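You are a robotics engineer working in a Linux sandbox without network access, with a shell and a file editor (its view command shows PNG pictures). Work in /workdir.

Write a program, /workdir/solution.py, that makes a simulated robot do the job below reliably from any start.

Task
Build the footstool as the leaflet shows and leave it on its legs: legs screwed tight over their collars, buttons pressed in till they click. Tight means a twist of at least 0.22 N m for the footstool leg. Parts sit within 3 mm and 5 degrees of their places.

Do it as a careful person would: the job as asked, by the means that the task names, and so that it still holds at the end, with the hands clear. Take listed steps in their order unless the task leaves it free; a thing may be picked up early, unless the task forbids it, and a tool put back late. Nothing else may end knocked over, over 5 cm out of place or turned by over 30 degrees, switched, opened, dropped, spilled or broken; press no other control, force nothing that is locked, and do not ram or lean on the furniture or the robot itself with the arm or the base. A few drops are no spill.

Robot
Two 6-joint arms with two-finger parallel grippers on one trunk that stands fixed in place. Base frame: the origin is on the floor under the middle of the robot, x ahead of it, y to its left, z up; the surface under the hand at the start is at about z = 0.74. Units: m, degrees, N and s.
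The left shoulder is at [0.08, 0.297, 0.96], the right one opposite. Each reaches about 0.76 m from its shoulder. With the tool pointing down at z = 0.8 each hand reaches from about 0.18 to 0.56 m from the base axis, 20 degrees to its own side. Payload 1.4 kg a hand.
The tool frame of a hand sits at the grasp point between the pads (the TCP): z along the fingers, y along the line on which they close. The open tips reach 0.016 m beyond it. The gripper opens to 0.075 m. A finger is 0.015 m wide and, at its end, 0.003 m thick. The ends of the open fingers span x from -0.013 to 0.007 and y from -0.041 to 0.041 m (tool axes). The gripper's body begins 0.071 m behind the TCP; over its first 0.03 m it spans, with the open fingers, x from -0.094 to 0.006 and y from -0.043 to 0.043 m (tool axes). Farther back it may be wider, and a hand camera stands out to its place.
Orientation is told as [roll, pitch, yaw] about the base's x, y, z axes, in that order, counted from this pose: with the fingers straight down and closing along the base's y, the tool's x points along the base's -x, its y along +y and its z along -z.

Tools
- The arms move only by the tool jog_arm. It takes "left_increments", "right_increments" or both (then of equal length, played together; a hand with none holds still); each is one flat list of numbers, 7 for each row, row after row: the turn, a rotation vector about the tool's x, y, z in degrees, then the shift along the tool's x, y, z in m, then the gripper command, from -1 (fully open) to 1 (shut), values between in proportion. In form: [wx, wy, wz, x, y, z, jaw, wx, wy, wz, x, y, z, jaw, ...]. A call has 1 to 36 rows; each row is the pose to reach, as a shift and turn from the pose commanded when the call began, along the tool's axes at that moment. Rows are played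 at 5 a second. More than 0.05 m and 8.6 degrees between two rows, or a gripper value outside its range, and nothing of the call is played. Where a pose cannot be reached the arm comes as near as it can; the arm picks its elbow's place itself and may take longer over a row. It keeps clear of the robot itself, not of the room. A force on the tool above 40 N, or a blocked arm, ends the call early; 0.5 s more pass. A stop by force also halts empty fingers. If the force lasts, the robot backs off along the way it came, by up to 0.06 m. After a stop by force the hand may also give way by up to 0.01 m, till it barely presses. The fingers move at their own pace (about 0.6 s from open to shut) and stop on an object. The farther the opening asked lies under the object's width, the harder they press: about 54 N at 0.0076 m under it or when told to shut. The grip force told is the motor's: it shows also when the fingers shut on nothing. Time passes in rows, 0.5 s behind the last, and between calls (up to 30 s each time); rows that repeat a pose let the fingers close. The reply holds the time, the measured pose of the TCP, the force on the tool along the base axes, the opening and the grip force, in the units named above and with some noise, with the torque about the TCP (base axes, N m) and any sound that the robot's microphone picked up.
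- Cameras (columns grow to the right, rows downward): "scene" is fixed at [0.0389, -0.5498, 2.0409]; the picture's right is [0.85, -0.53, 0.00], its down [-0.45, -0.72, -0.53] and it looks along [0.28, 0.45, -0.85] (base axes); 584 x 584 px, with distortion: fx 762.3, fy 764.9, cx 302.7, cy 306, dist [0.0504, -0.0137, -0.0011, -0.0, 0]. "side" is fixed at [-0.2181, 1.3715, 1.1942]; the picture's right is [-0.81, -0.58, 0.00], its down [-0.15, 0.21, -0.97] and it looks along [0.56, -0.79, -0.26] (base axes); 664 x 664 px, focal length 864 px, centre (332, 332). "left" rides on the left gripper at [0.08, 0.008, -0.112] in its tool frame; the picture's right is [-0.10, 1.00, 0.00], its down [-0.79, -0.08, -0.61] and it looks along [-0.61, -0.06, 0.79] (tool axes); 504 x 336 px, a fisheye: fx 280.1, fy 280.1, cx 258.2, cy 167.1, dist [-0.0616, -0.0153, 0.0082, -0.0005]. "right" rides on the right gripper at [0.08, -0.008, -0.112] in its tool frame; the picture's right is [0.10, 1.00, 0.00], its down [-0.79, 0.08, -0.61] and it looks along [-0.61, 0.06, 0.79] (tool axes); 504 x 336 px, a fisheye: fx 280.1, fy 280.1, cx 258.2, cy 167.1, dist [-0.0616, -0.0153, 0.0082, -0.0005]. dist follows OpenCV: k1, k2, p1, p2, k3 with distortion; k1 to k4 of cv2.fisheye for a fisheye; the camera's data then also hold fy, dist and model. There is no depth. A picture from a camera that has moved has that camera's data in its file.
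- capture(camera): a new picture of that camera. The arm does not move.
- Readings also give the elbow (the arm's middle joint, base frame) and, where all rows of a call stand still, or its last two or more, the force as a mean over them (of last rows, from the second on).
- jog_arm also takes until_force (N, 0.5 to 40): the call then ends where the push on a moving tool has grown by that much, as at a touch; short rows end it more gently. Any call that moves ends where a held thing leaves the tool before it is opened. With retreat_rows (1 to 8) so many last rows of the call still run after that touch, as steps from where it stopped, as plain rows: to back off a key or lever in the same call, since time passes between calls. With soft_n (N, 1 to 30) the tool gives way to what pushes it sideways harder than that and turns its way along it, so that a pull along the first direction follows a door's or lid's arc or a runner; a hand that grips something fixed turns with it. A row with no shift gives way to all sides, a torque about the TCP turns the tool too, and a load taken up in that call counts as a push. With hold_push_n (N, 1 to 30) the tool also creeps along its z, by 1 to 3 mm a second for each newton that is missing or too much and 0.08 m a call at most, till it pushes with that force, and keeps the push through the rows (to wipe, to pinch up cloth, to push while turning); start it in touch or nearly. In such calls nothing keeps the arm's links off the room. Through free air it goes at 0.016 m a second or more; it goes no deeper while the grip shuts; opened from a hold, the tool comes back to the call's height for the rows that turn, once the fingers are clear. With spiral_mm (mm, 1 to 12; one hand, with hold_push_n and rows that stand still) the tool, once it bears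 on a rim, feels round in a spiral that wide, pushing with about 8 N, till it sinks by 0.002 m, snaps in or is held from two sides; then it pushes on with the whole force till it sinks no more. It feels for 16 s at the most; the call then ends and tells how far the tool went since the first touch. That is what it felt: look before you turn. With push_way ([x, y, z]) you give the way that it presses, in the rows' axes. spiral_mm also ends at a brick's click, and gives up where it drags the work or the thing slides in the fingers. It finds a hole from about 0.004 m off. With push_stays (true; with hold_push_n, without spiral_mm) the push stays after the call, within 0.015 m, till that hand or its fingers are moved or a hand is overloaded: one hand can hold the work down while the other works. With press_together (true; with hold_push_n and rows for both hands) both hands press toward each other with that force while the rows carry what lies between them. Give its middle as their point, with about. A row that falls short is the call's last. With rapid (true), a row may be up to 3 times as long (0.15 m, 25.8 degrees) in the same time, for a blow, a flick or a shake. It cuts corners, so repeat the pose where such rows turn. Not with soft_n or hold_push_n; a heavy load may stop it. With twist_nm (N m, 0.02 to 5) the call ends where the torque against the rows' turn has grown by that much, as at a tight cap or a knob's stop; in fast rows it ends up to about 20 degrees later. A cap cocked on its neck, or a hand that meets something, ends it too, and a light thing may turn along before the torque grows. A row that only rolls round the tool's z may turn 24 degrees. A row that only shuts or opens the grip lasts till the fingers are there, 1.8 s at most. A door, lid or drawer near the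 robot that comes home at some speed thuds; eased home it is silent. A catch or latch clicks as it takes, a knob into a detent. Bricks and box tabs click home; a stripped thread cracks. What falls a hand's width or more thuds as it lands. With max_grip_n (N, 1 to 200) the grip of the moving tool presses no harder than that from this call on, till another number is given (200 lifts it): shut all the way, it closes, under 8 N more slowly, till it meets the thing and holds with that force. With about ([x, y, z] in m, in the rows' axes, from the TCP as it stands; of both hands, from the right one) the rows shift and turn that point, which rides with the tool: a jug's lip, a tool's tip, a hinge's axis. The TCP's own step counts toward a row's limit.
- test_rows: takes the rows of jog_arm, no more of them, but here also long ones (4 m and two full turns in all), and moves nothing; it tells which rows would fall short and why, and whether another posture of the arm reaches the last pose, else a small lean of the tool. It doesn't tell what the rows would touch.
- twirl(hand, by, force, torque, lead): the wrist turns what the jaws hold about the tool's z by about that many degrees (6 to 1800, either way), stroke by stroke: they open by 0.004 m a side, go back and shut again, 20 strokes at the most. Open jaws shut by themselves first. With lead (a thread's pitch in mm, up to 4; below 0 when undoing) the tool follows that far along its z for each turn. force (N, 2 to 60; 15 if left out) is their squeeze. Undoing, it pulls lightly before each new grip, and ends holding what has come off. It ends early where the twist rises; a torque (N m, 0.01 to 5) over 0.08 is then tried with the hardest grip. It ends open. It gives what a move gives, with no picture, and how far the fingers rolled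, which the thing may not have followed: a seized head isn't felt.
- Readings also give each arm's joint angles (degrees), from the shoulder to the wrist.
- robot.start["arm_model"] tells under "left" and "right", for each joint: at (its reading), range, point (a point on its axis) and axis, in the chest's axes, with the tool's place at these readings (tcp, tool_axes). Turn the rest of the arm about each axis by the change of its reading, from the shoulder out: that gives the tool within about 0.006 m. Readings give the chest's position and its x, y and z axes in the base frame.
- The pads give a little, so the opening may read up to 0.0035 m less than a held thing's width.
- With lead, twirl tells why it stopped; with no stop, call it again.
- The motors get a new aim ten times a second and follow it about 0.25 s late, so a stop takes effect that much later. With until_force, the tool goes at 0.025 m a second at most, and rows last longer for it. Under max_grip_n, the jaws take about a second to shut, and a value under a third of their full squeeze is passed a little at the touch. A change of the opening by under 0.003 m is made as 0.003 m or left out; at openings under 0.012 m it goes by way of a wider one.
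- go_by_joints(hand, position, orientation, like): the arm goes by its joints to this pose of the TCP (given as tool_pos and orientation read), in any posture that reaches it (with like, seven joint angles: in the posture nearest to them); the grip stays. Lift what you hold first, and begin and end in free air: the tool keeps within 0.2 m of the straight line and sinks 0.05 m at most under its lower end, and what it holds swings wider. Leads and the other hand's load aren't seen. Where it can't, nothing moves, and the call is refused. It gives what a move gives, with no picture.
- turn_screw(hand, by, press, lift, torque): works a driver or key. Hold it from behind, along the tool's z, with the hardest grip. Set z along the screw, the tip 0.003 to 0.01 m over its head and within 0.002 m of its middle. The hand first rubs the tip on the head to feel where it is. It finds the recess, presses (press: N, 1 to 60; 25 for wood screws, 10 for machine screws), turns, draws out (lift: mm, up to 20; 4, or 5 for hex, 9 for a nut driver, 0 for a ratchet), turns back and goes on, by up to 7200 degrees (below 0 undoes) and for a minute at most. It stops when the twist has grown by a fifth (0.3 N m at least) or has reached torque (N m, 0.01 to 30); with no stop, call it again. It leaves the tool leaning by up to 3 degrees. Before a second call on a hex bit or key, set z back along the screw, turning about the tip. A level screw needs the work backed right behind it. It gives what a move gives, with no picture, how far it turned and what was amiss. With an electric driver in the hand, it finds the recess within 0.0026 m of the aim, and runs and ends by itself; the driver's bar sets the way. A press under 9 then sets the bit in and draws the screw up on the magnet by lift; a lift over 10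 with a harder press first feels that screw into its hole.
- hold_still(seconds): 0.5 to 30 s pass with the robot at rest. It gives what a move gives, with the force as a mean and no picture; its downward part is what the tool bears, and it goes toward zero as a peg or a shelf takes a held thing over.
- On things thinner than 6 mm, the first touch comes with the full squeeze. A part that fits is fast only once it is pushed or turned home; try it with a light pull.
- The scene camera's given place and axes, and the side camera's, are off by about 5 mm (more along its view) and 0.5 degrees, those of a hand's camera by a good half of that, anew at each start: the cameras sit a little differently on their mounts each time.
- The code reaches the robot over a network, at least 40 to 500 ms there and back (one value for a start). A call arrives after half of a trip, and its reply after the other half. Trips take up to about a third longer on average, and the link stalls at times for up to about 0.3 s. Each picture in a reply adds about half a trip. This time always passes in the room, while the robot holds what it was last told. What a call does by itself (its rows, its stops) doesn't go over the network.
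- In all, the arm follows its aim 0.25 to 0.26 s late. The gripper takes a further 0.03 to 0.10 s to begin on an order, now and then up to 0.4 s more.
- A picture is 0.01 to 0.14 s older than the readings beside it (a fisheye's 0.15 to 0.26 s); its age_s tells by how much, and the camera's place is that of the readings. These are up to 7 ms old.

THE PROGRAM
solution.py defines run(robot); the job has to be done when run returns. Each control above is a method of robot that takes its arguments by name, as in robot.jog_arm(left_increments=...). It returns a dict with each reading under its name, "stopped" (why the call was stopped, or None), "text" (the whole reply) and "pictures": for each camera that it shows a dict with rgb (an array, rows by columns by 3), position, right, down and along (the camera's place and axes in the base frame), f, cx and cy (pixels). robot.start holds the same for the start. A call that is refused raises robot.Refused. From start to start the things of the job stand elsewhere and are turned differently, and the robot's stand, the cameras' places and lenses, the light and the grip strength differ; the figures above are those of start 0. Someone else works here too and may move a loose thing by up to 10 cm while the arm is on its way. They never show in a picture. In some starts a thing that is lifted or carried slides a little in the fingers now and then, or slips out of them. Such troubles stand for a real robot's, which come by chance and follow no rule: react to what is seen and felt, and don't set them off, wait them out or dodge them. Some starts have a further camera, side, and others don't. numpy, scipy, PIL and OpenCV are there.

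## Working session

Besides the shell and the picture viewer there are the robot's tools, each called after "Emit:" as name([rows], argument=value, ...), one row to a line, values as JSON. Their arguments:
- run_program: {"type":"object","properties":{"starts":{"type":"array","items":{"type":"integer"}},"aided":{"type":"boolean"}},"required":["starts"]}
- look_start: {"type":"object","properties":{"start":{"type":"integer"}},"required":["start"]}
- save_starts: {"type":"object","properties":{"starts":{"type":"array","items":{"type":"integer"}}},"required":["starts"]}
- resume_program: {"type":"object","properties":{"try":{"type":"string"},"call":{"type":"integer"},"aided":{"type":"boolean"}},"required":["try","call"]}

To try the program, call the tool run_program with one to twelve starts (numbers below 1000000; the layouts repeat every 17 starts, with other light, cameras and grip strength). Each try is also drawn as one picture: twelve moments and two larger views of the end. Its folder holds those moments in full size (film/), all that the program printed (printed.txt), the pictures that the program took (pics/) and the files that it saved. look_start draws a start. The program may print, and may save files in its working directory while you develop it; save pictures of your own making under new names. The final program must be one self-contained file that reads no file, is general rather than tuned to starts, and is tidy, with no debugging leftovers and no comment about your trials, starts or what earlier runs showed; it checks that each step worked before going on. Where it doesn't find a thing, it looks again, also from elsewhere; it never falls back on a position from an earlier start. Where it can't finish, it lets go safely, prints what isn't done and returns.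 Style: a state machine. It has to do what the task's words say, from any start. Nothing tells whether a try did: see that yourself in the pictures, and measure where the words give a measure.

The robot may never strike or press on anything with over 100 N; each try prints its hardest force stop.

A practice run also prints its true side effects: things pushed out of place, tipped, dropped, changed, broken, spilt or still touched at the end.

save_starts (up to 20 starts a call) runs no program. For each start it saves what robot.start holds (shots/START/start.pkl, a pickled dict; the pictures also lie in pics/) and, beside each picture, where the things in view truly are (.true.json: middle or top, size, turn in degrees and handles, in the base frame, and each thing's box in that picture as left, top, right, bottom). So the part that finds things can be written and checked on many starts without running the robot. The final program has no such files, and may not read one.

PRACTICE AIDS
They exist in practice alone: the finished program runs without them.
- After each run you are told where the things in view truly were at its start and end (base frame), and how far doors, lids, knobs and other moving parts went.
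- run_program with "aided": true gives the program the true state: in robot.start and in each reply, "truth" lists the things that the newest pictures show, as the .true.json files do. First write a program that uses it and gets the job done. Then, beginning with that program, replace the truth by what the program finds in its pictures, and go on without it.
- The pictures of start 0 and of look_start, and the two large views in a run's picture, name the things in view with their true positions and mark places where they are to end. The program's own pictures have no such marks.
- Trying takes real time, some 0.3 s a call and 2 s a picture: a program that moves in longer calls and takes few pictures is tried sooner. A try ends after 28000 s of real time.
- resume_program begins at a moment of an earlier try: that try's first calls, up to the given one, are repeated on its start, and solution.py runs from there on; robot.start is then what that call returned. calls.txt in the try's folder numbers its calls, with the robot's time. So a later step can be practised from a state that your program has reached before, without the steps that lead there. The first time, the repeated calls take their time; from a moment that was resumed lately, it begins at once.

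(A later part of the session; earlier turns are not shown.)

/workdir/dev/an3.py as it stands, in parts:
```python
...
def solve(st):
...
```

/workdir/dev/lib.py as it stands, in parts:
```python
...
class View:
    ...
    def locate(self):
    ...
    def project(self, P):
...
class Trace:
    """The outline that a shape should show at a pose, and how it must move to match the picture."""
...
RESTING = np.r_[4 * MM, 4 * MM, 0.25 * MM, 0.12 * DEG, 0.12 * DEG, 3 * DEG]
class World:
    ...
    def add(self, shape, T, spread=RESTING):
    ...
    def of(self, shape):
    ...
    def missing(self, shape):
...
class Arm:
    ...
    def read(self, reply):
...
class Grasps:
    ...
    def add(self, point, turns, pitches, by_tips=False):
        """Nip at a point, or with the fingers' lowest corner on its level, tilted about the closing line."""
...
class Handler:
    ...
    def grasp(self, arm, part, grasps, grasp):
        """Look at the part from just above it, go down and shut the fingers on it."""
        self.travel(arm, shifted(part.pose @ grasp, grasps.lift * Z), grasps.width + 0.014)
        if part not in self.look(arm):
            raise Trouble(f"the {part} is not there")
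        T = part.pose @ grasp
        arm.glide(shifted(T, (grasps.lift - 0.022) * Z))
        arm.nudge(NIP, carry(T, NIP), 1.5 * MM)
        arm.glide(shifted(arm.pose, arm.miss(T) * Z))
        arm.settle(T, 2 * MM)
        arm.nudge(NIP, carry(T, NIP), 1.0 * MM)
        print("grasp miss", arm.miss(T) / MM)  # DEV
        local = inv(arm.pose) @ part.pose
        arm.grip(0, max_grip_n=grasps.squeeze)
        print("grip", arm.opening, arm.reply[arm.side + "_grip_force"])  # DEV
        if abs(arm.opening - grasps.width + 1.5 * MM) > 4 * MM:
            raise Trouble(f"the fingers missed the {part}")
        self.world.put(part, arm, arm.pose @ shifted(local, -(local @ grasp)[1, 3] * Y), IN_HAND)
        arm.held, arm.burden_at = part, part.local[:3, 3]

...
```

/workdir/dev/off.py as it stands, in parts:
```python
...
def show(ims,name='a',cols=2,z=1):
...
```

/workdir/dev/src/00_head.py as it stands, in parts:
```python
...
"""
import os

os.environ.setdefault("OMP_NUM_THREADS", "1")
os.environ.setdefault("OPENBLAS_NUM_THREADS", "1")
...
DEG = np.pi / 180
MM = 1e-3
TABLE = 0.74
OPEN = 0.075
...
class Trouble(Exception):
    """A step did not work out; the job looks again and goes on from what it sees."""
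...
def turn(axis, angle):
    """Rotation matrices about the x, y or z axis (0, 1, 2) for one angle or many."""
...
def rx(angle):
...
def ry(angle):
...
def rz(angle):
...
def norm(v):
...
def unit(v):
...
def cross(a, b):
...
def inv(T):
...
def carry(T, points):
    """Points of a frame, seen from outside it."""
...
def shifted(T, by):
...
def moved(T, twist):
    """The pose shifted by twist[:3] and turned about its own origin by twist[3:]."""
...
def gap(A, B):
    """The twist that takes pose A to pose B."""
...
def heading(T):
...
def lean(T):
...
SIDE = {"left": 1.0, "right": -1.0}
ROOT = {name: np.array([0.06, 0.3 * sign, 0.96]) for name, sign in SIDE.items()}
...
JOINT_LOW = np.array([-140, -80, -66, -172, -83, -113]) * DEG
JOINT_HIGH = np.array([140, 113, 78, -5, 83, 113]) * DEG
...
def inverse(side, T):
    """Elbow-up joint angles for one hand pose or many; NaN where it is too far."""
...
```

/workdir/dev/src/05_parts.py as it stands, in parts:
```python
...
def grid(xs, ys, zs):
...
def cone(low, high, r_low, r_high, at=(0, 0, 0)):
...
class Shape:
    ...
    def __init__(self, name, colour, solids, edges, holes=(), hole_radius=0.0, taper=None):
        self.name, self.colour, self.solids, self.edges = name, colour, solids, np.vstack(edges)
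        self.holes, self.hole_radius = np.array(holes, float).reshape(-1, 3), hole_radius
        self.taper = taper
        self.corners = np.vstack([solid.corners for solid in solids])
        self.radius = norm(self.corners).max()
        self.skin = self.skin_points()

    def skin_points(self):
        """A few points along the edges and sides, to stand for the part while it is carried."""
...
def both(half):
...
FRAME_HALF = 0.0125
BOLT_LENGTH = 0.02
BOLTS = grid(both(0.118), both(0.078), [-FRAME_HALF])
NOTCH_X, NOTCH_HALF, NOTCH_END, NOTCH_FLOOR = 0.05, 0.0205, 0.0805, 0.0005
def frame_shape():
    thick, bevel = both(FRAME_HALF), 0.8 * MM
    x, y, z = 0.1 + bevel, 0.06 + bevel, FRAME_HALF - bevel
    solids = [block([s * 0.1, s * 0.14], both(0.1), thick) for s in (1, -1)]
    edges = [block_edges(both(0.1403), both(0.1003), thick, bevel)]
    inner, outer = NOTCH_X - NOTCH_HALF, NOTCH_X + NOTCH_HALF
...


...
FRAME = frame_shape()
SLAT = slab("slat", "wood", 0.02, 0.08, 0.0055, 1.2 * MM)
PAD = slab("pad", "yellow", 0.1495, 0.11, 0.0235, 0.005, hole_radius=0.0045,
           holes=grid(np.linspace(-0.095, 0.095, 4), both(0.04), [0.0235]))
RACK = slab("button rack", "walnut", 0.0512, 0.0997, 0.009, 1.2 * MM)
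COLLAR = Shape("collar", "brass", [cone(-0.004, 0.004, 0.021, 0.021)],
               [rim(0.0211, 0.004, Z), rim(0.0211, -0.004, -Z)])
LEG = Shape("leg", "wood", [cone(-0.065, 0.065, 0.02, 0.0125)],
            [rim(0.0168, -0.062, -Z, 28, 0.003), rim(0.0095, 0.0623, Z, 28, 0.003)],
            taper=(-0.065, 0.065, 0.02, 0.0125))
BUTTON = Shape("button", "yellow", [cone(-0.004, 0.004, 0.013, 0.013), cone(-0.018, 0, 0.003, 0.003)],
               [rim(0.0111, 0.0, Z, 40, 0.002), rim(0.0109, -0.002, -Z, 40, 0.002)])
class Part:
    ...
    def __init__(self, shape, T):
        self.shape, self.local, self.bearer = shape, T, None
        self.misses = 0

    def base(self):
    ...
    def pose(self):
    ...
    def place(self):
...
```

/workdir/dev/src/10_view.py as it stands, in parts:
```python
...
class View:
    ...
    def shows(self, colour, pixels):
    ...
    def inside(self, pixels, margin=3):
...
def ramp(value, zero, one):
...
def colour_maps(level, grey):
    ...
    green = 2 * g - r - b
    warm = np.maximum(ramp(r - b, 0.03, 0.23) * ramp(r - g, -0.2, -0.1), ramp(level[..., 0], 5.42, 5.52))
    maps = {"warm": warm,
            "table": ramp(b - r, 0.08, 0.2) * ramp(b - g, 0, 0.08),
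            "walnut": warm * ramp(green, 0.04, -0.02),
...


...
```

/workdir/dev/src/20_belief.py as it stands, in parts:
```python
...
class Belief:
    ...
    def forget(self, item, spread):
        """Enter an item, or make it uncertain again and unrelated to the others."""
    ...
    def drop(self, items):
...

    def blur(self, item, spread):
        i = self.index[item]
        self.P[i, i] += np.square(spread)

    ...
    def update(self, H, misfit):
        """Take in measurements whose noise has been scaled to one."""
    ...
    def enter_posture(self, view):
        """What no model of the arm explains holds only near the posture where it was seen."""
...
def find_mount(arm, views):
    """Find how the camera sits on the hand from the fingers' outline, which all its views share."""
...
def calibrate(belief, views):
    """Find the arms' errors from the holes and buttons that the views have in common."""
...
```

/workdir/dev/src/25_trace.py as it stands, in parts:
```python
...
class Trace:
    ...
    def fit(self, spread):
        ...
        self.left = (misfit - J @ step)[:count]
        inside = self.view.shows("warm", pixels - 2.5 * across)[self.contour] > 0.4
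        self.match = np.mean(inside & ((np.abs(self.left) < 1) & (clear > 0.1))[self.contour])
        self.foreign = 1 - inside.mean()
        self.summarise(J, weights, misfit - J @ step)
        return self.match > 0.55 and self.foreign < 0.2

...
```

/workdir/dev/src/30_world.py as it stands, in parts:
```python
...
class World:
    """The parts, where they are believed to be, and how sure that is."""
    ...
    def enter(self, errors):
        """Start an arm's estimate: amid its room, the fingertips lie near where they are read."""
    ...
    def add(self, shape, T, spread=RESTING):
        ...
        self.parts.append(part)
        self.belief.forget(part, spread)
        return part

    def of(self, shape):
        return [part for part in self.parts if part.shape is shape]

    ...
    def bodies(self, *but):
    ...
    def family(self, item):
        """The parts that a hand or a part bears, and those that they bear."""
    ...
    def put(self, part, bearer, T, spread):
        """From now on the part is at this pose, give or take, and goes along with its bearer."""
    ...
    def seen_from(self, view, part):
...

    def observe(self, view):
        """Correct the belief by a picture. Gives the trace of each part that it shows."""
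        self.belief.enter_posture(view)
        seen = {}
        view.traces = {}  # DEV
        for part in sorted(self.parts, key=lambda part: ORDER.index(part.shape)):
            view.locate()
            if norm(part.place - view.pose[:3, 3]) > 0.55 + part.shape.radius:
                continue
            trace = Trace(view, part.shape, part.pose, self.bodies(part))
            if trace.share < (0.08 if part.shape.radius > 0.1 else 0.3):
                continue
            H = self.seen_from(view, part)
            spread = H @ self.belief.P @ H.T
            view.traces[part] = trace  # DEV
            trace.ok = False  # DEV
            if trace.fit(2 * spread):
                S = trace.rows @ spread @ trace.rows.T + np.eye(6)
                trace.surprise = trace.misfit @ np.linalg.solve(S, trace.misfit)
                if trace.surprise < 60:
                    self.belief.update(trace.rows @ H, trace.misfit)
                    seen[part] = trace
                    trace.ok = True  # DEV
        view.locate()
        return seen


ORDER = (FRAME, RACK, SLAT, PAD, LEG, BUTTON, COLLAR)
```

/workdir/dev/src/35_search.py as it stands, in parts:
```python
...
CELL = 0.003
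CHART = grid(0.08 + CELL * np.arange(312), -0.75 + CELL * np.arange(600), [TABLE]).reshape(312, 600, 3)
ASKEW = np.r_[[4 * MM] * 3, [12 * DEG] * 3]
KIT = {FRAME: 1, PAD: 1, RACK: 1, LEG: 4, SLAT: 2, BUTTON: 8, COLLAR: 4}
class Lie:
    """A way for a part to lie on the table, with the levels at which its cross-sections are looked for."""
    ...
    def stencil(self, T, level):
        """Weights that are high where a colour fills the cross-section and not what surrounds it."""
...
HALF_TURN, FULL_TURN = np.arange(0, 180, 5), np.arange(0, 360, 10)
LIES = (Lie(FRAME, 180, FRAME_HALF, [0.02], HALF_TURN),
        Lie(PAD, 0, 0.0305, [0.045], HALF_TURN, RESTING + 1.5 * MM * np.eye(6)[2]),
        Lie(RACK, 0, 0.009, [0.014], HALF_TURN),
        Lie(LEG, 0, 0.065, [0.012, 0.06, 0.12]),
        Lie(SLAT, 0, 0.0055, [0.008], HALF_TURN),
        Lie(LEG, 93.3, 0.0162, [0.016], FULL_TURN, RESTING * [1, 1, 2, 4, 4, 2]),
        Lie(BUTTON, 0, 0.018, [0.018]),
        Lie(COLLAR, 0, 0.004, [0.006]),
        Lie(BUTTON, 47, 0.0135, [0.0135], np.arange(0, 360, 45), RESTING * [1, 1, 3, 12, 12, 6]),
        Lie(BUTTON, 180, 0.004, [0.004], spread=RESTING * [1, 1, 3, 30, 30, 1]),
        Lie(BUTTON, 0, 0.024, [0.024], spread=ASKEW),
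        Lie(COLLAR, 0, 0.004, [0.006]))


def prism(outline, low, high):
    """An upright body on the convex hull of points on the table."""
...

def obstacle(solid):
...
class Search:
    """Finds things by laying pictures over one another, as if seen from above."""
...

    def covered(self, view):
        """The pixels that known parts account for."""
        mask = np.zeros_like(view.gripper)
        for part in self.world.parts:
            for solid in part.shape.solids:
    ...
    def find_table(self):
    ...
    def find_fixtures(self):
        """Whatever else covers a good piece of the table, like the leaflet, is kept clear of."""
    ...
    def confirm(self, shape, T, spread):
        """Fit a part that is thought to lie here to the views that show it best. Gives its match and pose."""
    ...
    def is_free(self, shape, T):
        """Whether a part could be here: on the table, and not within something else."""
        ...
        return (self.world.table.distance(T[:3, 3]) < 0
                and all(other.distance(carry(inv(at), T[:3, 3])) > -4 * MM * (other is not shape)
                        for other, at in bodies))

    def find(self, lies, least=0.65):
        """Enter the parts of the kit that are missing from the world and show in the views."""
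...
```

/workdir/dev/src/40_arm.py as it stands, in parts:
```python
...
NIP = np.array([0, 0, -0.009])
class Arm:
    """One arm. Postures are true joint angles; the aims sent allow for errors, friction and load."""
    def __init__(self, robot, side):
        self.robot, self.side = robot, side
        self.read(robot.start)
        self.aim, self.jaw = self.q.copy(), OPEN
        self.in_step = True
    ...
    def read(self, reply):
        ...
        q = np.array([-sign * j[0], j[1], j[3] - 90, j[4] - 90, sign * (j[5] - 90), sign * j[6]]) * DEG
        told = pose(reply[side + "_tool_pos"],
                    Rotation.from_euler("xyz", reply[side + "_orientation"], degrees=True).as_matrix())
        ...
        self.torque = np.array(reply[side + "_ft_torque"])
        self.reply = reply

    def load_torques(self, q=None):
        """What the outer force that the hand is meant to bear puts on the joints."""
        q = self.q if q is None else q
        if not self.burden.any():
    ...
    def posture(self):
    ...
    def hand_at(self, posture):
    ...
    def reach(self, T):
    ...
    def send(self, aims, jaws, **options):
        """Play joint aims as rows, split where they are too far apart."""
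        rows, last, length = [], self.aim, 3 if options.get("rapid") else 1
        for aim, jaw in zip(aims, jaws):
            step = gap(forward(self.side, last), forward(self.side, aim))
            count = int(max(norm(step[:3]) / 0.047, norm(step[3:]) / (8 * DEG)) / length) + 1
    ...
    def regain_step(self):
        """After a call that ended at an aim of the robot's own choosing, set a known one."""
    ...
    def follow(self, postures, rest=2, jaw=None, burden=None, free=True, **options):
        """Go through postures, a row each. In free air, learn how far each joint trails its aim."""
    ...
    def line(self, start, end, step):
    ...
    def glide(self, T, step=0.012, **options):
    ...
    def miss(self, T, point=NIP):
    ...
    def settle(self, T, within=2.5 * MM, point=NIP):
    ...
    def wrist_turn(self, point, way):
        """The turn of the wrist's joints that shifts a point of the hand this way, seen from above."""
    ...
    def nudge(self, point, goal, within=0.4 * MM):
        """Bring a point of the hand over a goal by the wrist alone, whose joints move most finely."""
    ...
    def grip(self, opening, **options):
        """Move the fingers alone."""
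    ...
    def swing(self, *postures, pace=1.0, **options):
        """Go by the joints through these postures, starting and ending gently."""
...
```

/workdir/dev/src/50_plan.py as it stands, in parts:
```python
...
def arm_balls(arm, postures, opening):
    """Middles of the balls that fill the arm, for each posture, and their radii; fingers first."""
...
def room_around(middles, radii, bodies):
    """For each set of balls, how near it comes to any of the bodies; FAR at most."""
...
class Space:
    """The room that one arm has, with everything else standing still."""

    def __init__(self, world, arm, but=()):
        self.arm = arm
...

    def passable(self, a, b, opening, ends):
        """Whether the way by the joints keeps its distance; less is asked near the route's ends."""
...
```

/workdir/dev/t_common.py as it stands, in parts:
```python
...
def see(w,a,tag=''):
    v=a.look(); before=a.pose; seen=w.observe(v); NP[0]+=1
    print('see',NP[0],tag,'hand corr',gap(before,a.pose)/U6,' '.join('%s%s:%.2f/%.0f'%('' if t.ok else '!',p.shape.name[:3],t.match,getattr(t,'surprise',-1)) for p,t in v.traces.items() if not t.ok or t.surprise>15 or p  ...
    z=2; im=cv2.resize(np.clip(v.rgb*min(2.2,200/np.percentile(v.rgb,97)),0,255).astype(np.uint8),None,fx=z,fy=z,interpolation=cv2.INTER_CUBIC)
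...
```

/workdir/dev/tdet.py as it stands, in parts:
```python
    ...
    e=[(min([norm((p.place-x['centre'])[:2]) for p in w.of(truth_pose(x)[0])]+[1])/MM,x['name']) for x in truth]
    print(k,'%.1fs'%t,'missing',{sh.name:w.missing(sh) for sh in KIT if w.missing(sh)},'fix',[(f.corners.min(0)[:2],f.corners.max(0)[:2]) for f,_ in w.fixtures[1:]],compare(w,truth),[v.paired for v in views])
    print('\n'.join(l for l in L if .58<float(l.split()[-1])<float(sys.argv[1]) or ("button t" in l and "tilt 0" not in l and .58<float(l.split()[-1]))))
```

View /workdir/view/a.png

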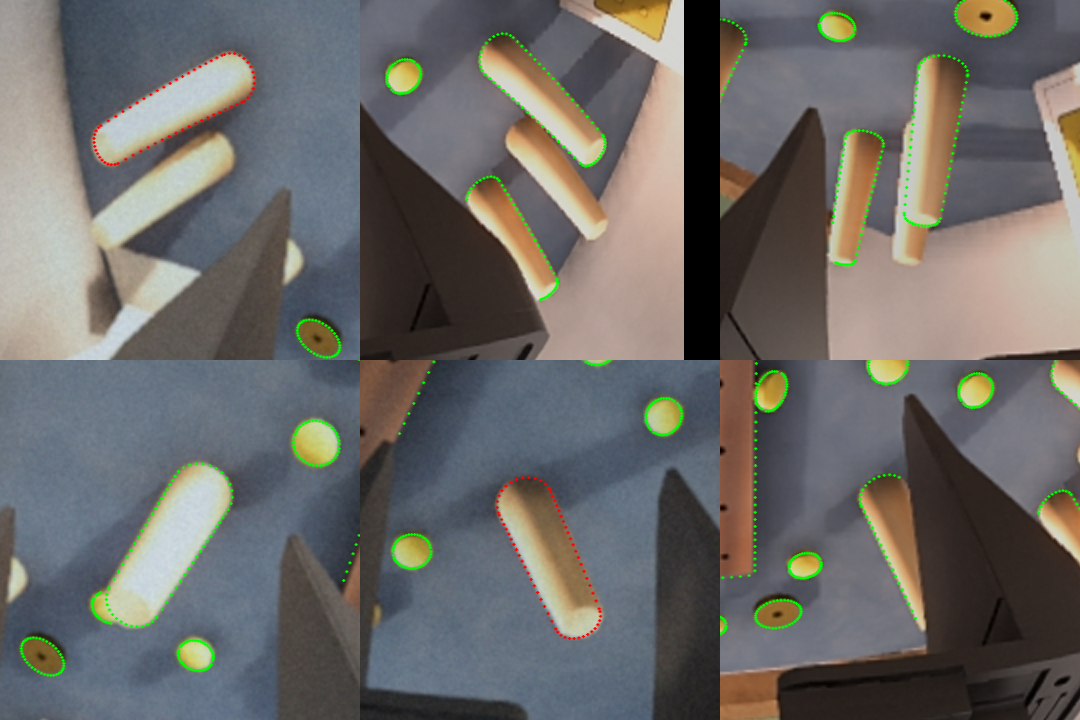

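```bash
cd /workdir && python - <<'E'
p='dev/src/10_view.py'; s=open(p).read()
s=s.replace("ramp(r - b, 0.03, 0.23) * ramp(r - g, -0.2, -0.1), ramp(level[..., 0], 5.42, 5.52)","ramp(r - b, -0.03, 0.2) * ramp(r - g, -0.2, -0.1), ramp(level[..., 0], 5.28, 5.4)")
s=s.replace('"table": ramp(b - r, 0.08, 0.2) * ramp(b - g, 0, 0.08),','"table": (1 - warm) * ramp(b - r, 0.08, 0.2) * ramp(b - g, 0, 0.08),')
open(p,'w').write(s)
p='dev/src/25_trace.py'; s=open(p).read()
s=s.replace('''self.view.shows("warm", pixels - 2.5 * across)[self.contour] > 0.4''','''self.view.shows("table", pixels - 2.5 * across)[self.contour] < 0.5''')
s=s.replace('''self.foreign = 1 - inside.mean()''','''self.foreign = np.mean(self.view.shows("warm", pixels - 2.5 * across)[self.contour] < 0.35)''')
s=s.replace("self.foreign < 0.2","self.foreign < 0.35")
open(p,'w').write(s)
p='dev/src/05_parts.py'; s=open(p).read()
s=s.replace('both(0.1403), both(0.1003)','both(0.14), both(0.1)')
open(p,'w').write(s)
p='dev/src/35_search.py'; s=open(p).read()
a=s.index('LIES = '); b=s.index('def prism')
s=s[:a]+'''LIES = (Lie(FRAME, 180, FRAME_HALF, [0.02], HALF_TURN),
        Lie(PAD, 0, 0.0305, [0.045], HALF_TURN, RESTING * [1, 1, 3, 1, 1, 1]),
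        Lie(RACK, 0, 0.009, [0.014], HALF_TURN),
        Lie(SLAT, 0, 0.0055, [0.008], HALF_TURN),
        Lie(LEG, 0, 0.065, [0.012, 0.06, 0.12]),
        Lie(LEG, 93.3, 0.0162, [0.016], FULL_TURN, RESTING * [1, 1, 2, 4, 4, 2]),
        Lie(COLLAR, 0, 0.004, [0.006]),
        Lie(BUTTON, 0, 0.018, [0.018]),
        Lie(BUTTON, 47, 0.0135, [0.0135], np.arange(0, 360, 45), RESTING * [1, 1, 3, 12, 12, 6]),
        Lie(BUTTON, 180, 0.004, [0.004], spread=RESTING * [1, 1, 3, 30, 30, 1]),
        Lie(BUTTON, 0, 0.024, [0.024], spread=ASKEW))


'''+s[b:]
s=s.replace('''    def covered(self, view):
        """The pixels that known parts account for."""
        mask = np.zeros_like(view.gripper)
        for part in self.world.parts:''','''    def covered(self, view, but):
        """The pixels that known parts account for."""
        mask = np.zeros_like(view.gripper)
        for part in set(self.world.parts) - set(but):''')
a=s.index('    def find(self, lies')
s=s[:a]+'''    def spots(self, lie, covered):
        """The poses in which a part may lie this way, by the colours alone, a few for each spot."""
        shape = lie.shape
        layers = [self.layer(shape.colour, level, covered) for level in lie.levels]
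        merit, which = np.zeros(CHART.shape[:2]), np.zeros(CHART.shape[:2], int)
        for i, T in enumerate([pose(lie.poses[0, :3, 3])] if shape is BUTTON else lie.poses):
            fill = np.mean([cv2.filter2D(layer, -1, lie.stencil(T, level))
                            for layer, level in zip(layers, lie.levels)], 0)
            merit, which = np.maximum(merit, fill), np.where(fill > merit, i, which)
        for _ in range(self.world.missing(shape) + 8):
            cell = np.unravel_index(merit.argmax(), merit.shape)
            if merit[cell] > 0.22:
                yield shifted(lie.poses if shape is BUTTON else lie.poses[[which[cell]]], CHART[cell])
            cv2.circle(merit, (int(cell[1]), int(cell[0])), int(min(0.03, shape.radius) / CELL), 0, -1)

    def find(self, *shapes, least=0.68):
        """Enter the parts of these shapes that are missing from the world and show in the views."""
        found, fits = [], []

        def take(match, lie, T):
            if match > least and self.world.missing(lie.shape) and self.is_free(lie.shape, T):
                print("  find", lie.shape.name, "tilt %d" % (lean(T) / DEG), T[:3, 3] / MM, "match %.2f" % match)  # DEV
                found.append(self.world.add(lie.shape, T, lie.spread))

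        for shape in filter(self.world.missing, shapes):
            covered = {view: self.covered(view, self.world.of(COLLAR) * (shape is BUTTON)) for view in self.views}
            for lie in (lie for lie in LIES if lie.shape is shape and self.world.missing(shape)):
                for guesses in self.spots(lie, covered):
                    if self.world.missing(shape) and self.is_free(shape, guesses[0]):
                        match, T = max((self.confirm(shape, T, lie.spread) for T in guesses), key=lambda fit: fit[0])
                        fits.append((match - 0.04 * (lie.spread is not RESTING), lie, T))
                        if fits[-1][0] > 0.85:
                            take(*fits.pop())
        for fit in sorted(fits, key=lambda fit: -fit[0]):
            take(*fit)
        return found

    def find_all(self):
        return [part for shapes in ((FRAME, PAD, RACK), (LEG, SLAT), (BUTTON, COLLAR), (LEG, COLLAR, BUTTON))
                for part in self.find(*shapes)]
'''
open(p,'w').write(s)
E
sed -i 's/s.find(LIES\[:3\],.6).*$/s.find(FRAME,RACK,least=.6); [w.observe(v) for v in views]; s.find(FRAME,RACK,PAD,SLAT,LEG); s.find_fixtures(); s.find_all()/' dev/tdet.py dev/off.py
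sed -i 's/,\[v.paired for v in views\]//' dev/tdet.py
dev/build.sh && (python dev/tdet.py .8 0 2 3 6 7 8 > /tmp/a & python dev/tdet.py .8 10 11 12 13 14 16 > /tmp/b; wait; cat /tmp/a /tmp/b)
```

```text
0 8.8s missing {} fix [(array([0.71, 0.12]), array([0.92, 0.58]))] shift   0.0   0.5 rot  0.20 scale  0.24% rms 0.7 max 1.7
  find button tilt 8 [485.67  34.23 766.81] match 0.80
2 8.7s missing {} fix [(array([0.75, 0.17]), array([0.96, 0.62]))] shift   0.7   0.2 rot  0.24 scale  0.32% rms 0.9 max 1.9
  find button tilt 5 [ 489.21 -192.94  768.05] match 0.89
3 7.9s missing {} fix [(array([ 0.65, -0.17]), array([0.89, 0.27]))] shift   1.1  -1.5 rot  0.32 scale  0.43% rms 0.8 max 1.5
  find button tilt 0 [ 433.39 -348.43  758.07] match 0.69
6 8.1s missing {} fix [(array([ 0.67, -0.21]), array([0.89, 0.21]))] shift   0.9  -1.8 rot  0.17 scale  0.24% rms 0.7 max 1.4
  find button tilt 7 [ 363.   -154.42  765.76] match 0.89
7 9.1s missing {} fix [(array([ 0.71, -0.06]), array([0.93, 0.37]))] shift   1.0   1.4 rot  0.29 scale  0.25% rms 0.7 max 1.5
  find button tilt 5 [ 478.25 -196.68  766.78] match 0.86
  find button tilt 7 [500.22  20.22 766.  ] match 0.84
  find button tilt 6 [ 494.47 -108.38  767.28] match 0.77
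8 9.1s missing {} fix [(array([ 0.75, -0.11]), array([0.97, 0.31]))] shift   0.7  -3.7 rot  0.16 scale  0.30% rms 0.6 max 1.0
  find button tilt 8 [ 555.45 -185.85  766.76] match 0.87
  find button tilt 10 [ 499.19 -348.37  768.08] match 0.79
10 8.7s missing {} fix [(array([ 0.71, -0.03]), array([0.93, 0.4 ]))] shift  -0.0  -0.3 rot  0.05 scale  0.08% rms 1.1 max 3.3
  find button tilt 44 [432.45 -90.68 753.3 ] match 0.83
11 7.8s missing {} fix [(array([0.56, 0.1 ]), array([0.83, 0.6 ]))] shift   0.3   0.2 rot  0.25 scale  0.22% rms 0.7 max 1.5
  find button tilt 4 [ 447.83 -121.93  765.25] match 0.88
12 8.7s missing {} fix [(array([0.69, 0.02]), array([0.93, 0.46]))] shift   0.9  -0.2 rot  0.17 scale  0.37% rms 0.6 max 1.2
  find button tilt 47 [739.3  -31.19 753.8 ] match 0.85
  find button tilt 7 [ 748.54 -193.45  761.94] match 0.87
13 7.9s missing {} fix [(array([ 0.61, -0.15]), array([0.83, 0.27]))] shift   0.4  -2.2 rot  0.15 scale  0.16% rms 0.6 max 1.0
  find button tilt 44 [ 462.78 -312.66  753.54] match 0.83
14 6.7s missing {} fix [(array([ 0.7 , -0.19]), array([0.93, 0.24])), (array([0.77, 0.45]), array([0.83, 0.65]))] shift  -0.6  -0.4 rot  0.06 scale  0.27% rms 0.8 max 1.8

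16 7.3s missing {} fix [(array([ 0.68, -0.01]), array([0.93, 0.42]))] shift   0.9   0.2 rot  0.07 scale  0.27% rms 0.7 max 1.3
  find button tilt 44 [306.88   7.99 752.98] match 0.87
```

```bash
cd /workdir && python - <<'E'
p='dev/src/35_search.py'; s=open(p).read()
s=s.replace("> -4 * MM * (other is not shape)","> (7 * MM if other is shape else -MM)")
s=s.replace('''        Lie(BUTTON, 47,''','''        Lie(BUTTON, 0, 0.026, [0.026]),
        Lie(BUTTON, 45,''')
open(p,'w').write(s)

p='dev/src/05_parts.py'; s=open(p).read()
s=s.replace("        self.misses = 0\n","        self.misses = self.mishaps = 0\n        self.fast = False\n")
open(p,'w').write(s)

p='dev/src/30_world.py'; s=open(p).read()
s=s.replace('''    def of(self, shape):''','''    def remove(self, part):
        gone = [part] + self.family(part)
        self.parts = [other for other in self.parts if other not in gone]
        self.belief.drop(gone)

    def doubt(self, part, spread):
        """The part may have shifted and turned by this much along the base's axes."""
        axes = np.kron(np.eye(2), part.base()[:3, :3])
        self.belief.blur(part, axes.T @ np.diag(spread ** 2) @ axes)

    def of(self, shape):''')
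s=s.replace('''        self.belief.forget(part, spread)

    def effects''','''        self.belief.forget(part, np.zeros(6))
        self.doubt(part, spread)

    def effects''')
a=s.index('    def observe(self, view):'); b=s.index('ORDER = (')
s=s[:a]+'''    def observe(self, view):
        """Correct the belief by a picture. Gives the parts that it shows."""
        self.belief.enter_posture(view)
        view.traces = {}  # DEV
        in_turn = sorted(self.parts, key=lambda part: (part.bearer in self.arms, ORDER.index(part.shape)))
        return [part for part in in_turn if self.match(view, part)]

    def match(self, view, part):
        """Correct the belief by one part's outline, if the picture shows it about where it is expected."""
        view.locate()
        distance = norm(part.place - view.pose[:3, 3]) - part.shape.radius
        if distance > 0.55:
            return False
        large = part.shape.radius > 0.1
        trace = Trace(view, part.shape, part.pose, self.bodies(part) + self.fixtures)
        if trace.share < (0.08 if large else 0.3):
            return False
        H = self.seen_from(view, part)
        spread = H @ self.belief.P @ H.T
        view.traces[part] = trace  # DEV
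        trace.ok = False  # DEV
        if trace.fit(2 * spread):
            S = trace.rows @ spread @ trace.rows.T + np.eye(6)
            trace.surprise = trace.misfit @ np.linalg.solve(S, trace.misfit)
            if trace.surprise < 60:
                self.belief.update(trace.rows @ H, trace.misfit)
                view.locate()
                part.misses = 0
                return True
        part.misses += bool(trace.share > (0.3 if large else 0.7) and distance < 0.36)
        return False


'''+s[b:]
open(p,'w').write(s)

p='dev/src/20_belief.py'; s=open(p).read()
s=s.replace('''    def blur(self, item, spread):
        i = self.index[item]
        self.P[i, i] += np.square(spread)''','''    def blur(self, item, covariance):
        self.P[np.ix_(self.index[item], self.index[item])] += covariance''')
open(p,'w').write(s)

p='dev/src/40_arm.py'; s=open(p).read()
s=s.replace('''        self.read(robot.start)
''','''        self.heard = []
        self.read(robot.start)
''')
s=s.replace('''        self.reply = reply
''','''        self.reply = reply
        if reply.get("heard"):
            self.heard.append(str(reply["heard"]))
            print("HEARD", reply["heard"])  # DEV
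''')
s=s.replace('''        for aim, jaw in zip(aims, jaws):
            step''','''        for aim, jaw in zip(np.clip(aims, JOINT_LOW, JOINT_HIGH), jaws):
            step''')
s=s.replace('''        rows, last, length = [], self.aim''','''        self.regain_step()
        rows, last, length = [], self.aim''')
open(p,'w').write(s)

p='dev/src/50_plan.py'; s=open(p).read()
a=s.index('    def __init__(self, world, arm, but=()):'); b=s.index('    def passable(')
s=s[:a]+'''    def __init__(self, world, arm, but=(), alone=False):
        self.arm, self.other = arm, None
        self.bodies = world.bodies(*but, *world.family(arm)) + world.fixtures
        if not alone:
            other = next(a for a in world.arms if a is not arm)
            self.other = arm_balls(other, other.posture[None], other.opening)
        self.load = np.vstack([np.zeros((0, 3))] + [carry(inv(arm.pose) @ part.pose, part.shape.skin)
                                                    for part in world.family(arm)])

    def room(self, postures, opening, load=True):
        """How near the arm, and what it carries, comes to anything in each posture."""
        reached = self.arm.room(postures) > 1.5 * DEG
        room = np.full(len(postures), -1.0)
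        if reached.any():
            middles, radii = arm_balls(self.arm, postures[reached], opening)
            if load and len(self.load):
                T = self.arm.hand_at(postures[reached])
                middles = np.hstack([middles, self.load @ T[:, :3, :3].transpose(0, 2, 1) + T[:, None, :3, 3]])
                radii = np.r_[radii, np.zeros(len(self.load))]
            apart = middles[..., 2] - TABLE
            if self.other:
                between = cdist(middles.reshape(-1, 3), self.other[0][0]) - self.other[1] - 0.015
                apart = np.minimum(apart, between.min(1).reshape(apart.shape))
            room[reached] = np.minimum(room_around(middles, radii, self.bodies), (apart - radii).min(1))
        return room

'''+s[b:]
open(p,'w').write(s)
E
cat > dev/src/55_scout.py <<'E'


# ---------------------------------------------------------------- looking around

# Hand poses from which the whole table is seen: x, y, z, roll, pitch, yaw.
LOOKOUTS = {
    "right": [(0.32, -0.12, 0.97, 0, 0, 15), (0.42, -0.02, 0.95, -10, -5, 80), (0.5, -0.16, 0.96, 8, -25, 15),
              (0.42, -0.1, 0.96, 14, 5, -65), (0.4, -0.33, 0.97, 6, -3, -90), (0.25, -0.35, 0.98, 5, 8, 0),
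              (0.42, -0.45, 0.96, -12, 5, 75), (0.49, -0.27, 0.95, -22, 0, 90)],
    "left": [(0.32, 0.08, 0.97, 0, 0, -25), (0.4, 0, 0.95, 8, 0, -85), (0.49, 0.1, 0.96, -8, -25, -35),
             (0.41, 0.36, 0.98, 12, 8, -95), (0.25, 0.33, 0.98, -5, 8, -5), (0.43, 0.16, 0.96, -14, 5, 70),
             (0.4, 0.46, 0.98, -8, -5, 85), (0.28, 0.58, 0.98, 12, 0, 10)]}
PARKED = {side: np.array([70 * sign, -10, 22, -20, 0, 0]) * DEG for side, sign in SIDE.items()}
ALL_ROUND = rz(np.arange(0, 360, 15) * DEG)
NUDGED = np.r_[MM, MM, 0, 0, 0, 0.5 * DEG]
SLID = np.r_[[MM] * 3, [2 * DEG] * 3]


def lookouts(arm):
    return [pose(row[:3], Rotation.from_euler("xyz", row[3:], degrees=True).as_matrix())
            for row in LOOKOUTS[arm.side]]


def stiff(arm, T):
    """A cost for hand poses near the joints' limits; infinite out of reach."""
    room = arm.room(arm.reach(T))
    return np.where(room > 2.5 * DEG, 1.5 * np.exp(-np.abs(room) / (12 * DEG)), np.inf)


class Scout:
    """Moves the hands about and keeps the world up to date with what their cameras show."""

    def __init__(self, robot):
        self.arms = [Arm(robot, side) for side in LOOKOUTS]
        self.world = World(self.arms)
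        self.dice = np.random.default_rng(0)
        self.last_known = []

    def survey(self):
        """Look over the table from well above it; learn the arms' errors and find the parts."""
        world, views = self.world, []
        self.arms[1].swing(PARKED[self.arms[1].side], jaw=OPEN)
        for arm in self.arms:
            own = []
            for T in lookouts(arm):
                arm.swing(inverse(arm.side, T), jaw=OPEN)
                own.append(arm.look())
            arm.swing(PARKED[arm.side])
            find_mount(arm, own)
            world.enter(arm.errors)
            views += own
        calibrate(world.belief, views)
        search = Search(world, views)
        search.find_table()
        for shapes in ((FRAME, RACK), (FRAME, RACK, PAD, SLAT, LEG)):
            search.find(*shapes, least=0.62)
            for view in views:
                world.observe(view)
        search.find_fixtures()
        search.find_all()

    def look(self, arm, *wanted):
        """Take a picture. Tells whether it shows the wanted parts, if need be a little off their places."""
        world = self.world
        self.view = arm.look()
        before = arm.pose  # DEV
        for holder in self.arms:
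            if holder.held:
                world.doubt(holder.held, 0.25 * SLID)
        seen = world.observe(self.view)
        for part in wanted:
            if part not in seen and part in self.view.traces:
                world.doubt(part, 5 * (NUDGED if part.bearer is None else SLID))
                seen += [part] * world.match(self.view, part)
        log_view(self, arm, before)  # DEV
        return all(part in seen for part in wanted)

    def park(self, arm):
        if norm(arm.posture - PARKED[arm.side]) > 12 * DEG:
            self.go(arm, PARKED[arm.side])

    def go(self, arm, posture, opening=None, **options):
        width = max(arm.opening, opening or 0)
        try:
            route = Space(self.world, arm).route(posture, width)
        except Trouble:
            self.rise(arm, 0.05)
            route = Space(self.world, arm).route(posture, width)
        arm.swing(*route, jaw=opening, **options)

    def travel(self, arm, T, opening=None, **options):
        """Take a hand to a pose by a free way; the other arm, if idle, gets out of the way first."""
        for other in self.arms:
            if other is not arm and not other.held:
                self.park(other)
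        self.go(arm, arm.reach(T), opening, **options)

    def rise(self, arm, by):
        """Draw the hand off by whichever straight way, up or back, leaves it the most room."""
        start, space = arm.pose, Space(self.world, arm)
        inward = unit((ROOT[arm.side] - start[:3, 3]) * [1, 1, 0])
        ways = unit(np.array([Z, Z + start[:3, 2], start[:3, 2], Z + inward]))
        rooms = [space.room(arm.reach(shifted(start, np.linspace(0.2, 1, 5)[:, None] * by * way)), arm.opening)
                 for way in ways]
        best = np.argmax([room.min() + 0.2 * room.mean() - 0.5 * MM * i for i, room in enumerate(rooms)])
        arm.glide(shifted(start, by * ways[best]))

    def vantage(self, point, distance, earlier=()):
        """A hand and a free pose from which its camera sees a point, unlike the earlier poses."""
        R = np.vstack([ALL_ROUND @ ry(pitch * DEG) for pitch in (10, -10, -30, -45, -60)])
        T = pose(point + distance * R[:, :, 2], R)
        costs = 1.5 * lean(T) ** 2 + 0.2 * self.dice.random(len(T))
        for other in earlier:
            costs += 2 * ramp(norm((T - other) @ [-0.08, 0, 0.112, 1]), 0.16, 0)
        options = []
        for arm in (arm for arm in self.arms if not arm.held):
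            postures = arm.reach(T)
            free = Space(self.world, arm, alone=not any(a.held for a in self.arms)).room(postures, OPEN) > 0.03
            total = np.where(free, costs + stiff(arm, T) + 0.25 * norm(postures - arm.posture), np.inf)
            options.append((total.min(), arm, T[total.argmin()]))
        cost, arm, T = min(options, key=lambda option: option[0])
        if not np.isfinite(cost):
            raise Trouble(f"no hand can look at {np.round(point, 2)}")
        return arm, T

    def lose(self, part):
        print("lost sight of the", part)
        self.last_known.append(part.place * [1, 1, 0] + TABLE * Z)
        self.world.remove(part)

    def search_poses(self):
        """Where to look from: round the places where things were lost, then over the whole table."""
        for point in self.last_known[::-1]:
            earlier = []
            for _ in range(3):
                arm, T = self.vantage(point, 0.22, earlier)
                earlier.append(T)
                yield arm, T
        for arm in self.arms:
            for T in lookouts(arm):
                T = moved(T, self.dice.normal(0, 1, 6) * [0.02, 0.03, 0, 0.05, 0.05, 0.1])
                if Space(self.world, arm, alone=True).room(arm.reach(T[None]), OPEN)[0] > 0.03:
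                    yield arm, T

    def search(self, *shapes):
        """Look until no part of these shapes is missing, or there is nowhere left to look from."""
        views = []
        for arm, T in self.search_poses():
            self.travel(arm, T, OPEN)
            self.look(arm)
            views.append(self.view)
            if len(views) > 1:
                Search(self.world, views[-5:]).find_all()
            if not any(map(self.world.missing, shapes)):
                break
        self.last_known = []
E
cat > dev/src/60_handle.py <<'E'


# ---------------------------------------------------------------- taking hold and letting go

class Grasps:
    """Ways to hold a part: hand poses in its frame, a row for each tilt, a column for each like turn."""

    def __init__(self, turns, width, squeeze, mass, lift):
        self.turns, self.width, self.squeeze, self.mass, self.lift = pose(R=turns), width, squeeze, mass, lift
        self.opening = width + 0.014
        self.poses, self.costs = np.zeros((0, len(turns), 4, 4)), np.zeros(0)

    def add(self, level, pitches, by_tips=False, short=0.0, cost=0.0):
        """Nip at a level, or with the fingers' lowest corner on it, tilted about the closing line."""
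        for pitch in np.array(pitches) * DEG:
            rise = by_tips * 0.007 * (np.cos(pitch) + abs(np.sin(pitch)))
            T = pose((level + rise) * Z - ry(pitch) @ (NIP - short * Z), ry(pitch))
            self.poses = np.vstack([self.poses, [self.turns @ T]])
            self.costs = np.r_[self.costs, cost + pitch ** 2 + max(pitch, 0)]
        return self


PITCHES = (40, 30, 20, 10, 0, -10, -20, -28, -35, -40, -44, -48, -52)
GRASPS = {
    COLLAR: Grasps(ALL_ROUND, 0.042, 30, 0.05, 0.035).add(-0.0027, PITCHES, by_tips=True),
    BUTTON: Grasps(ALL_ROUND, 0.026, 25, 0.005, 0.035).add(-0.005, PITCHES + (-56,), by_tips=True),
    LEG: Grasps(ALL_ROUND, 0.028, 45, 0.07, 0.05).add(0.04, PITCHES + (-60, -68, -75))
    .add(0.05, (-80, -86), cost=1).add(0.05, (-86,), short=0.004, cost=3),
    SLAT: Grasps(rz(np.array([0, np.pi])), 0.04, 40, 0.04, 0.04).add(-0.0035, PITCHES, by_tips=True)}
IN_HAND = np.r_[1.5 * MM, 0.7 * MM, 1.5 * MM, 1.2 * DEG, 3 * DEG, 1.2 * DEG]
RELAY_COST = 1.5


def cramped(space, T, grasps):
    """A cost for hand poses near the joints' limits or other things on the way down; infinite if barred."""
    arm, flat = space.arm, T.reshape(-1, 4, 4)
    costs = stiff(arm, flat) + stiff(arm, shifted(flat, grasps.lift * Z)) + 20 * flat[:, 2, 1] ** 2
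    for up in (4 * MM, grasps.lift):
        some = np.isfinite(costs)
        room = space.room(arm.reach(shifted(flat[some], up * Z)), grasps.opening, load=False)
        costs[some] += np.where(room > 1.5 * MM, 4 * ramp(room, 5 * MM, 0), np.inf)
    return costs.reshape(T.shape[:-2])


class Move(NamedTuple):
    """A part is taken by a hand with a grasp; if it has to be passed on, it is put down at a stop."""
    cost: float
    part: Part = None
    arm: Arm = None
    grasp: np.ndarray = None
    stop: np.ndarray = None


def cheapest(moves):
    return min(moves, key=lambda move: move.cost, default=Move(np.inf))


class Handler(Scout):
    """Picks parts up, passes them from hand to hand by way of the table, and puts them in place."""

    def holds(self, part, T):
        """For each arm, the cost of each grasp of the part, were it at this pose."""
        grasps = GRASPS[part.shape]
        return {arm: grasps.costs[:, None] / 2
                + cramped(Space(self.world, arm, [part], alone=True), T @ grasps.poses, grasps)
                for arm in self.arms}

    def link(self, part, start, end):
        """The best move between two poses, given the costs of the grasps at each."""
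        moves = []
        for arm in self.arms:
            costs = start[arm] + end[arm].min(1)[:, None]
            costs = costs + part.mishaps * self.dice.uniform(0.5, 1.5, costs.shape)
            best = np.unravel_index(costs.argmin(), costs.shape)
            moves.append(Move(costs[best], part, arm, GRASPS[part.shape].poses[best]))
        return cheapest(moves)

    def free_spots(self, part, arms, shunned=()):
        """Poses in which the part could stand on the table, the roomiest and handiest for these arms first."""
        world = self.world
        spots = CHART[::5, ::5].reshape(-1, 3) + 0.008 * Z
        spots = spots[world.table.distance(spots) < -0.035]
        size = norm(part.shape.corners[:, :2]).max()
        costs = 0.5 * norm(spots - part.place) + ramp(world.table.distance(spots), -0.09, -0.035)
        for shape, T in [*world.bodies(part), *world.fixtures, *shunned]:
            height = carry(T, shape.corners)[:, 2].max() - TABLE
            room = prism(carry(T, shape.corners), 0, 2).distance(spots) - size
            costs += np.where(room > 0.016, 1.5 * ramp(room, 0.045 + 0.4 * min(height, 0.15), 0.01), np.inf)
        for arm in arms:
            out = norm((spots - ROOT[arm.side])[:, :2])
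            costs += np.where(out < 0.67, 3 * ramp(out, 0.42, 0.67) ** 2 + 2 * ramp(out, 0.28, 0.18), np.inf)
        for _ in range(30):
            if not np.isfinite(costs.min()):
                return
            spot = spots[costs.argmin()]
            costs[norm(spots - spot) < 0.04] = np.inf
            yield pose([*spot[:2], TABLE - part.shape.corners[:, 2].min()], rz(heading(part.pose)))

    def plan(self, part, goal):
        """The next move that takes the part toward a pose, directly if that can be done."""
        start, end = self.holds(part, part.pose), self.holds(part, goal)
        moves = [self.link(part, start, end)]
        giver, taker = (min(self.arms, key=lambda arm: costs[arm].min()) for costs in (start, end))
        if moves[0].cost > start[giver].min() + end[taker].min() + RELAY_COST + 1 + part.mishaps:
            for stop in self.free_spots(part, {giver, taker}):
                between = self.holds(part, stop)
                first, second = self.link(part, start, between), self.link(part, between, end)
                if np.isfinite(first.cost + second.cost):
                    moves.append(first._replace(cost=first.cost + second.cost + RELAY_COST, stop=stop))
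                if len(moves) > 3:
                    break
        return cheapest(moves)

    def fetch(self, parts, goal):
        """Get one of these parts into a hand that can take it to the goal. Gives that arm."""
        for _ in range(4):
            parts = sorted(parts, key=lambda part: norm(part.place - goal[:3, 3]) + 0.2 * part.mishaps)
            move = Move(np.inf)
            for part in parts:
                move = cheapest([move, self.plan(part, goal)])
                if move.cost < 7:
                    break
            if not np.isfinite(move.cost):
                self.make_room(parts[0])
                continue
            print("fetch", move.part, move.arm.side, "cost %.1f" % move.cost, "pitch %.0f" % (lean(move.grasp) / DEG), move.stop is not None and move.stop[:3, 3])  # DEV
            self.pick(move)
            if move.stop is None:
                return move.arm
            self.put_down(move.arm, move.stop)
            parts = [move.part]
        raise Trouble(f"no hand can bring the {parts[0]} to its place")

    def make_room(self, part):
        """Move the nearest loose neighbour away from a part that the fingers cannot get at."""
        part.mishaps += 1
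        loose = [other for other in self.world.parts
                 if other is not part and other.bearer is None and other.shape in GRASPS]
        for other in sorted(loose, key=lambda other: norm((other.place - part.place)[:2]) - other.shape.radius):
            if norm(other.place - part.place) < 0.2 and self.put_aside(other, [obstacle(cone(-1, 1, 0.1, 0.1, part.place))]):
                return
        raise Trouble(f"no hand can get at the {part}")

    def put_aside(self, part, shunned):
        """Move a part to a free spot outside the shunned bodies. Tells whether that could be done."""
        start = self.holds(part, part.pose)
        arm = min(self.arms, key=lambda arm: start[arm].min())
        if np.isfinite(start[arm].min()):
            for stop in self.free_spots(part, [arm], shunned):
                move = self.link(part, start, self.holds(part, stop))
                if np.isfinite(move.cost):
                    print("aside", move.part, move.arm.side, "cost %.1f" % move.cost, stop[:3, 3])  # DEV
                    self.pick(move)
                    self.put_down(move.arm, stop)
                    return True
        return False

    def pick(self, move):
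        """Look at the part from just above it, go down, shut the fingers on it and lift it."""
        world, arm, part, grasps = self.world, move.arm, move.part, GRASPS[move.part.shape]
        part.mishaps += 1
        self.travel(arm, shifted(part.pose @ move.grasp, grasps.lift * Z), grasps.opening)
        if not self.look(arm, part):
            self.lose(part)
            raise Trouble(f"the {part} is no longer there")
        T = part.pose @ move.grasp
        arm.glide(shifted(T, (grasps.lift - 0.022) * Z))
        arm.nudge(NIP, carry(T, NIP), 1.5 * MM)
        arm.glide(shifted(arm.pose, arm.miss(T) * Z), free=False)
        if norm(arm.miss(T) @ T[:3, :3] * [1, 0.5, 1]) > 2 * MM:
            arm.glide(T, free=False)
        print("grasp miss", arm.miss(T) / MM)  # DEV
        arm.grip(0, max_grip_n=grasps.squeeze)
        print("grip", arm.opening, arm.reply[arm.side + "_grip_force"])  # DEV
        if abs(arm.opening - grasps.width + 1.5 * MM) > 4 * MM:
            world.doubt(part, 4 * NUDGED)
            raise Trouble(f"the fingers missed the {part}")
        aside = (inv(arm.pose) @ T)[1, 3] * arm.pose[:3, 1]
        world.put(part, arm, shifted(part.pose, -aside), np.zeros(6))
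        world.belief.forget(part, IN_HAND)
        arm.held, arm.burden_at = part, part.local[:3, 3]
        arm.glide(shifted(arm.pose, 0.035 * Z), burden=-9.81 * grasps.mass * Z)
        self.check_hold(arm)
        part.mishaps -= 1

    def check_hold(self, arm, *also):
        if not self.look(arm, arm.held, *also) and not self.look(arm, arm.held, *also):
            raise Trouble(f"the {arm.held} or its place is not seen as expected")

    def best_turn(self, arm, T):
        """Of the poses in which the held part looks as at this one, the one that the hand reaches best."""
        part, grasps = arm.held, GRASPS[arm.held.shape]
        hands = T @ grasps.turns @ inv(part.local)
        costs = cramped(Space(self.world, arm, alone=True), hands, grasps)
        costs += 0.1 * np.nan_to_num(np.abs(arm.reach(hands) - arm.posture)[:, 5])
        if not np.isfinite(costs.min()):
            raise Trouble(f"as it sits in the hand, the {part} cannot be brought to {np.round(T[:3, 3], 3)}")
        return T @ grasps.turns[costs.argmin()]

    def put_down(self, arm, T):
        """Stand the held part on the table."""
        part, T = arm.held, self.best_turn(arm, T)
        self.travel(arm, shifted(T, 0.03 * Z) @ inv(part.local))
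        self.look(arm, part)
        arm.glide(shifted(T, 0.008 * Z) @ inv(part.local))
        self.lower(arm, part.place[2] - T[2, 3] + MM)
        if part.place[2] - T[2, 3] > 1.5 * MM:
            self.lower(arm, part.place[2] - T[2, 3] + MM)
        print("put down", (part.place - T[:3, 3]) / MM, "lean %.1f" % (lean(part.pose) / DEG))  # DEV
        self.release(arm, None, shifted(T, (part.place - T[:3, 3]) * [1, 1, 0]), RESTING)

    def hover(self, arm, bearer, seat, height):
        """Bring the held part's lowest point exactly over its seat, going by what the camera shows."""
        part = arm.held
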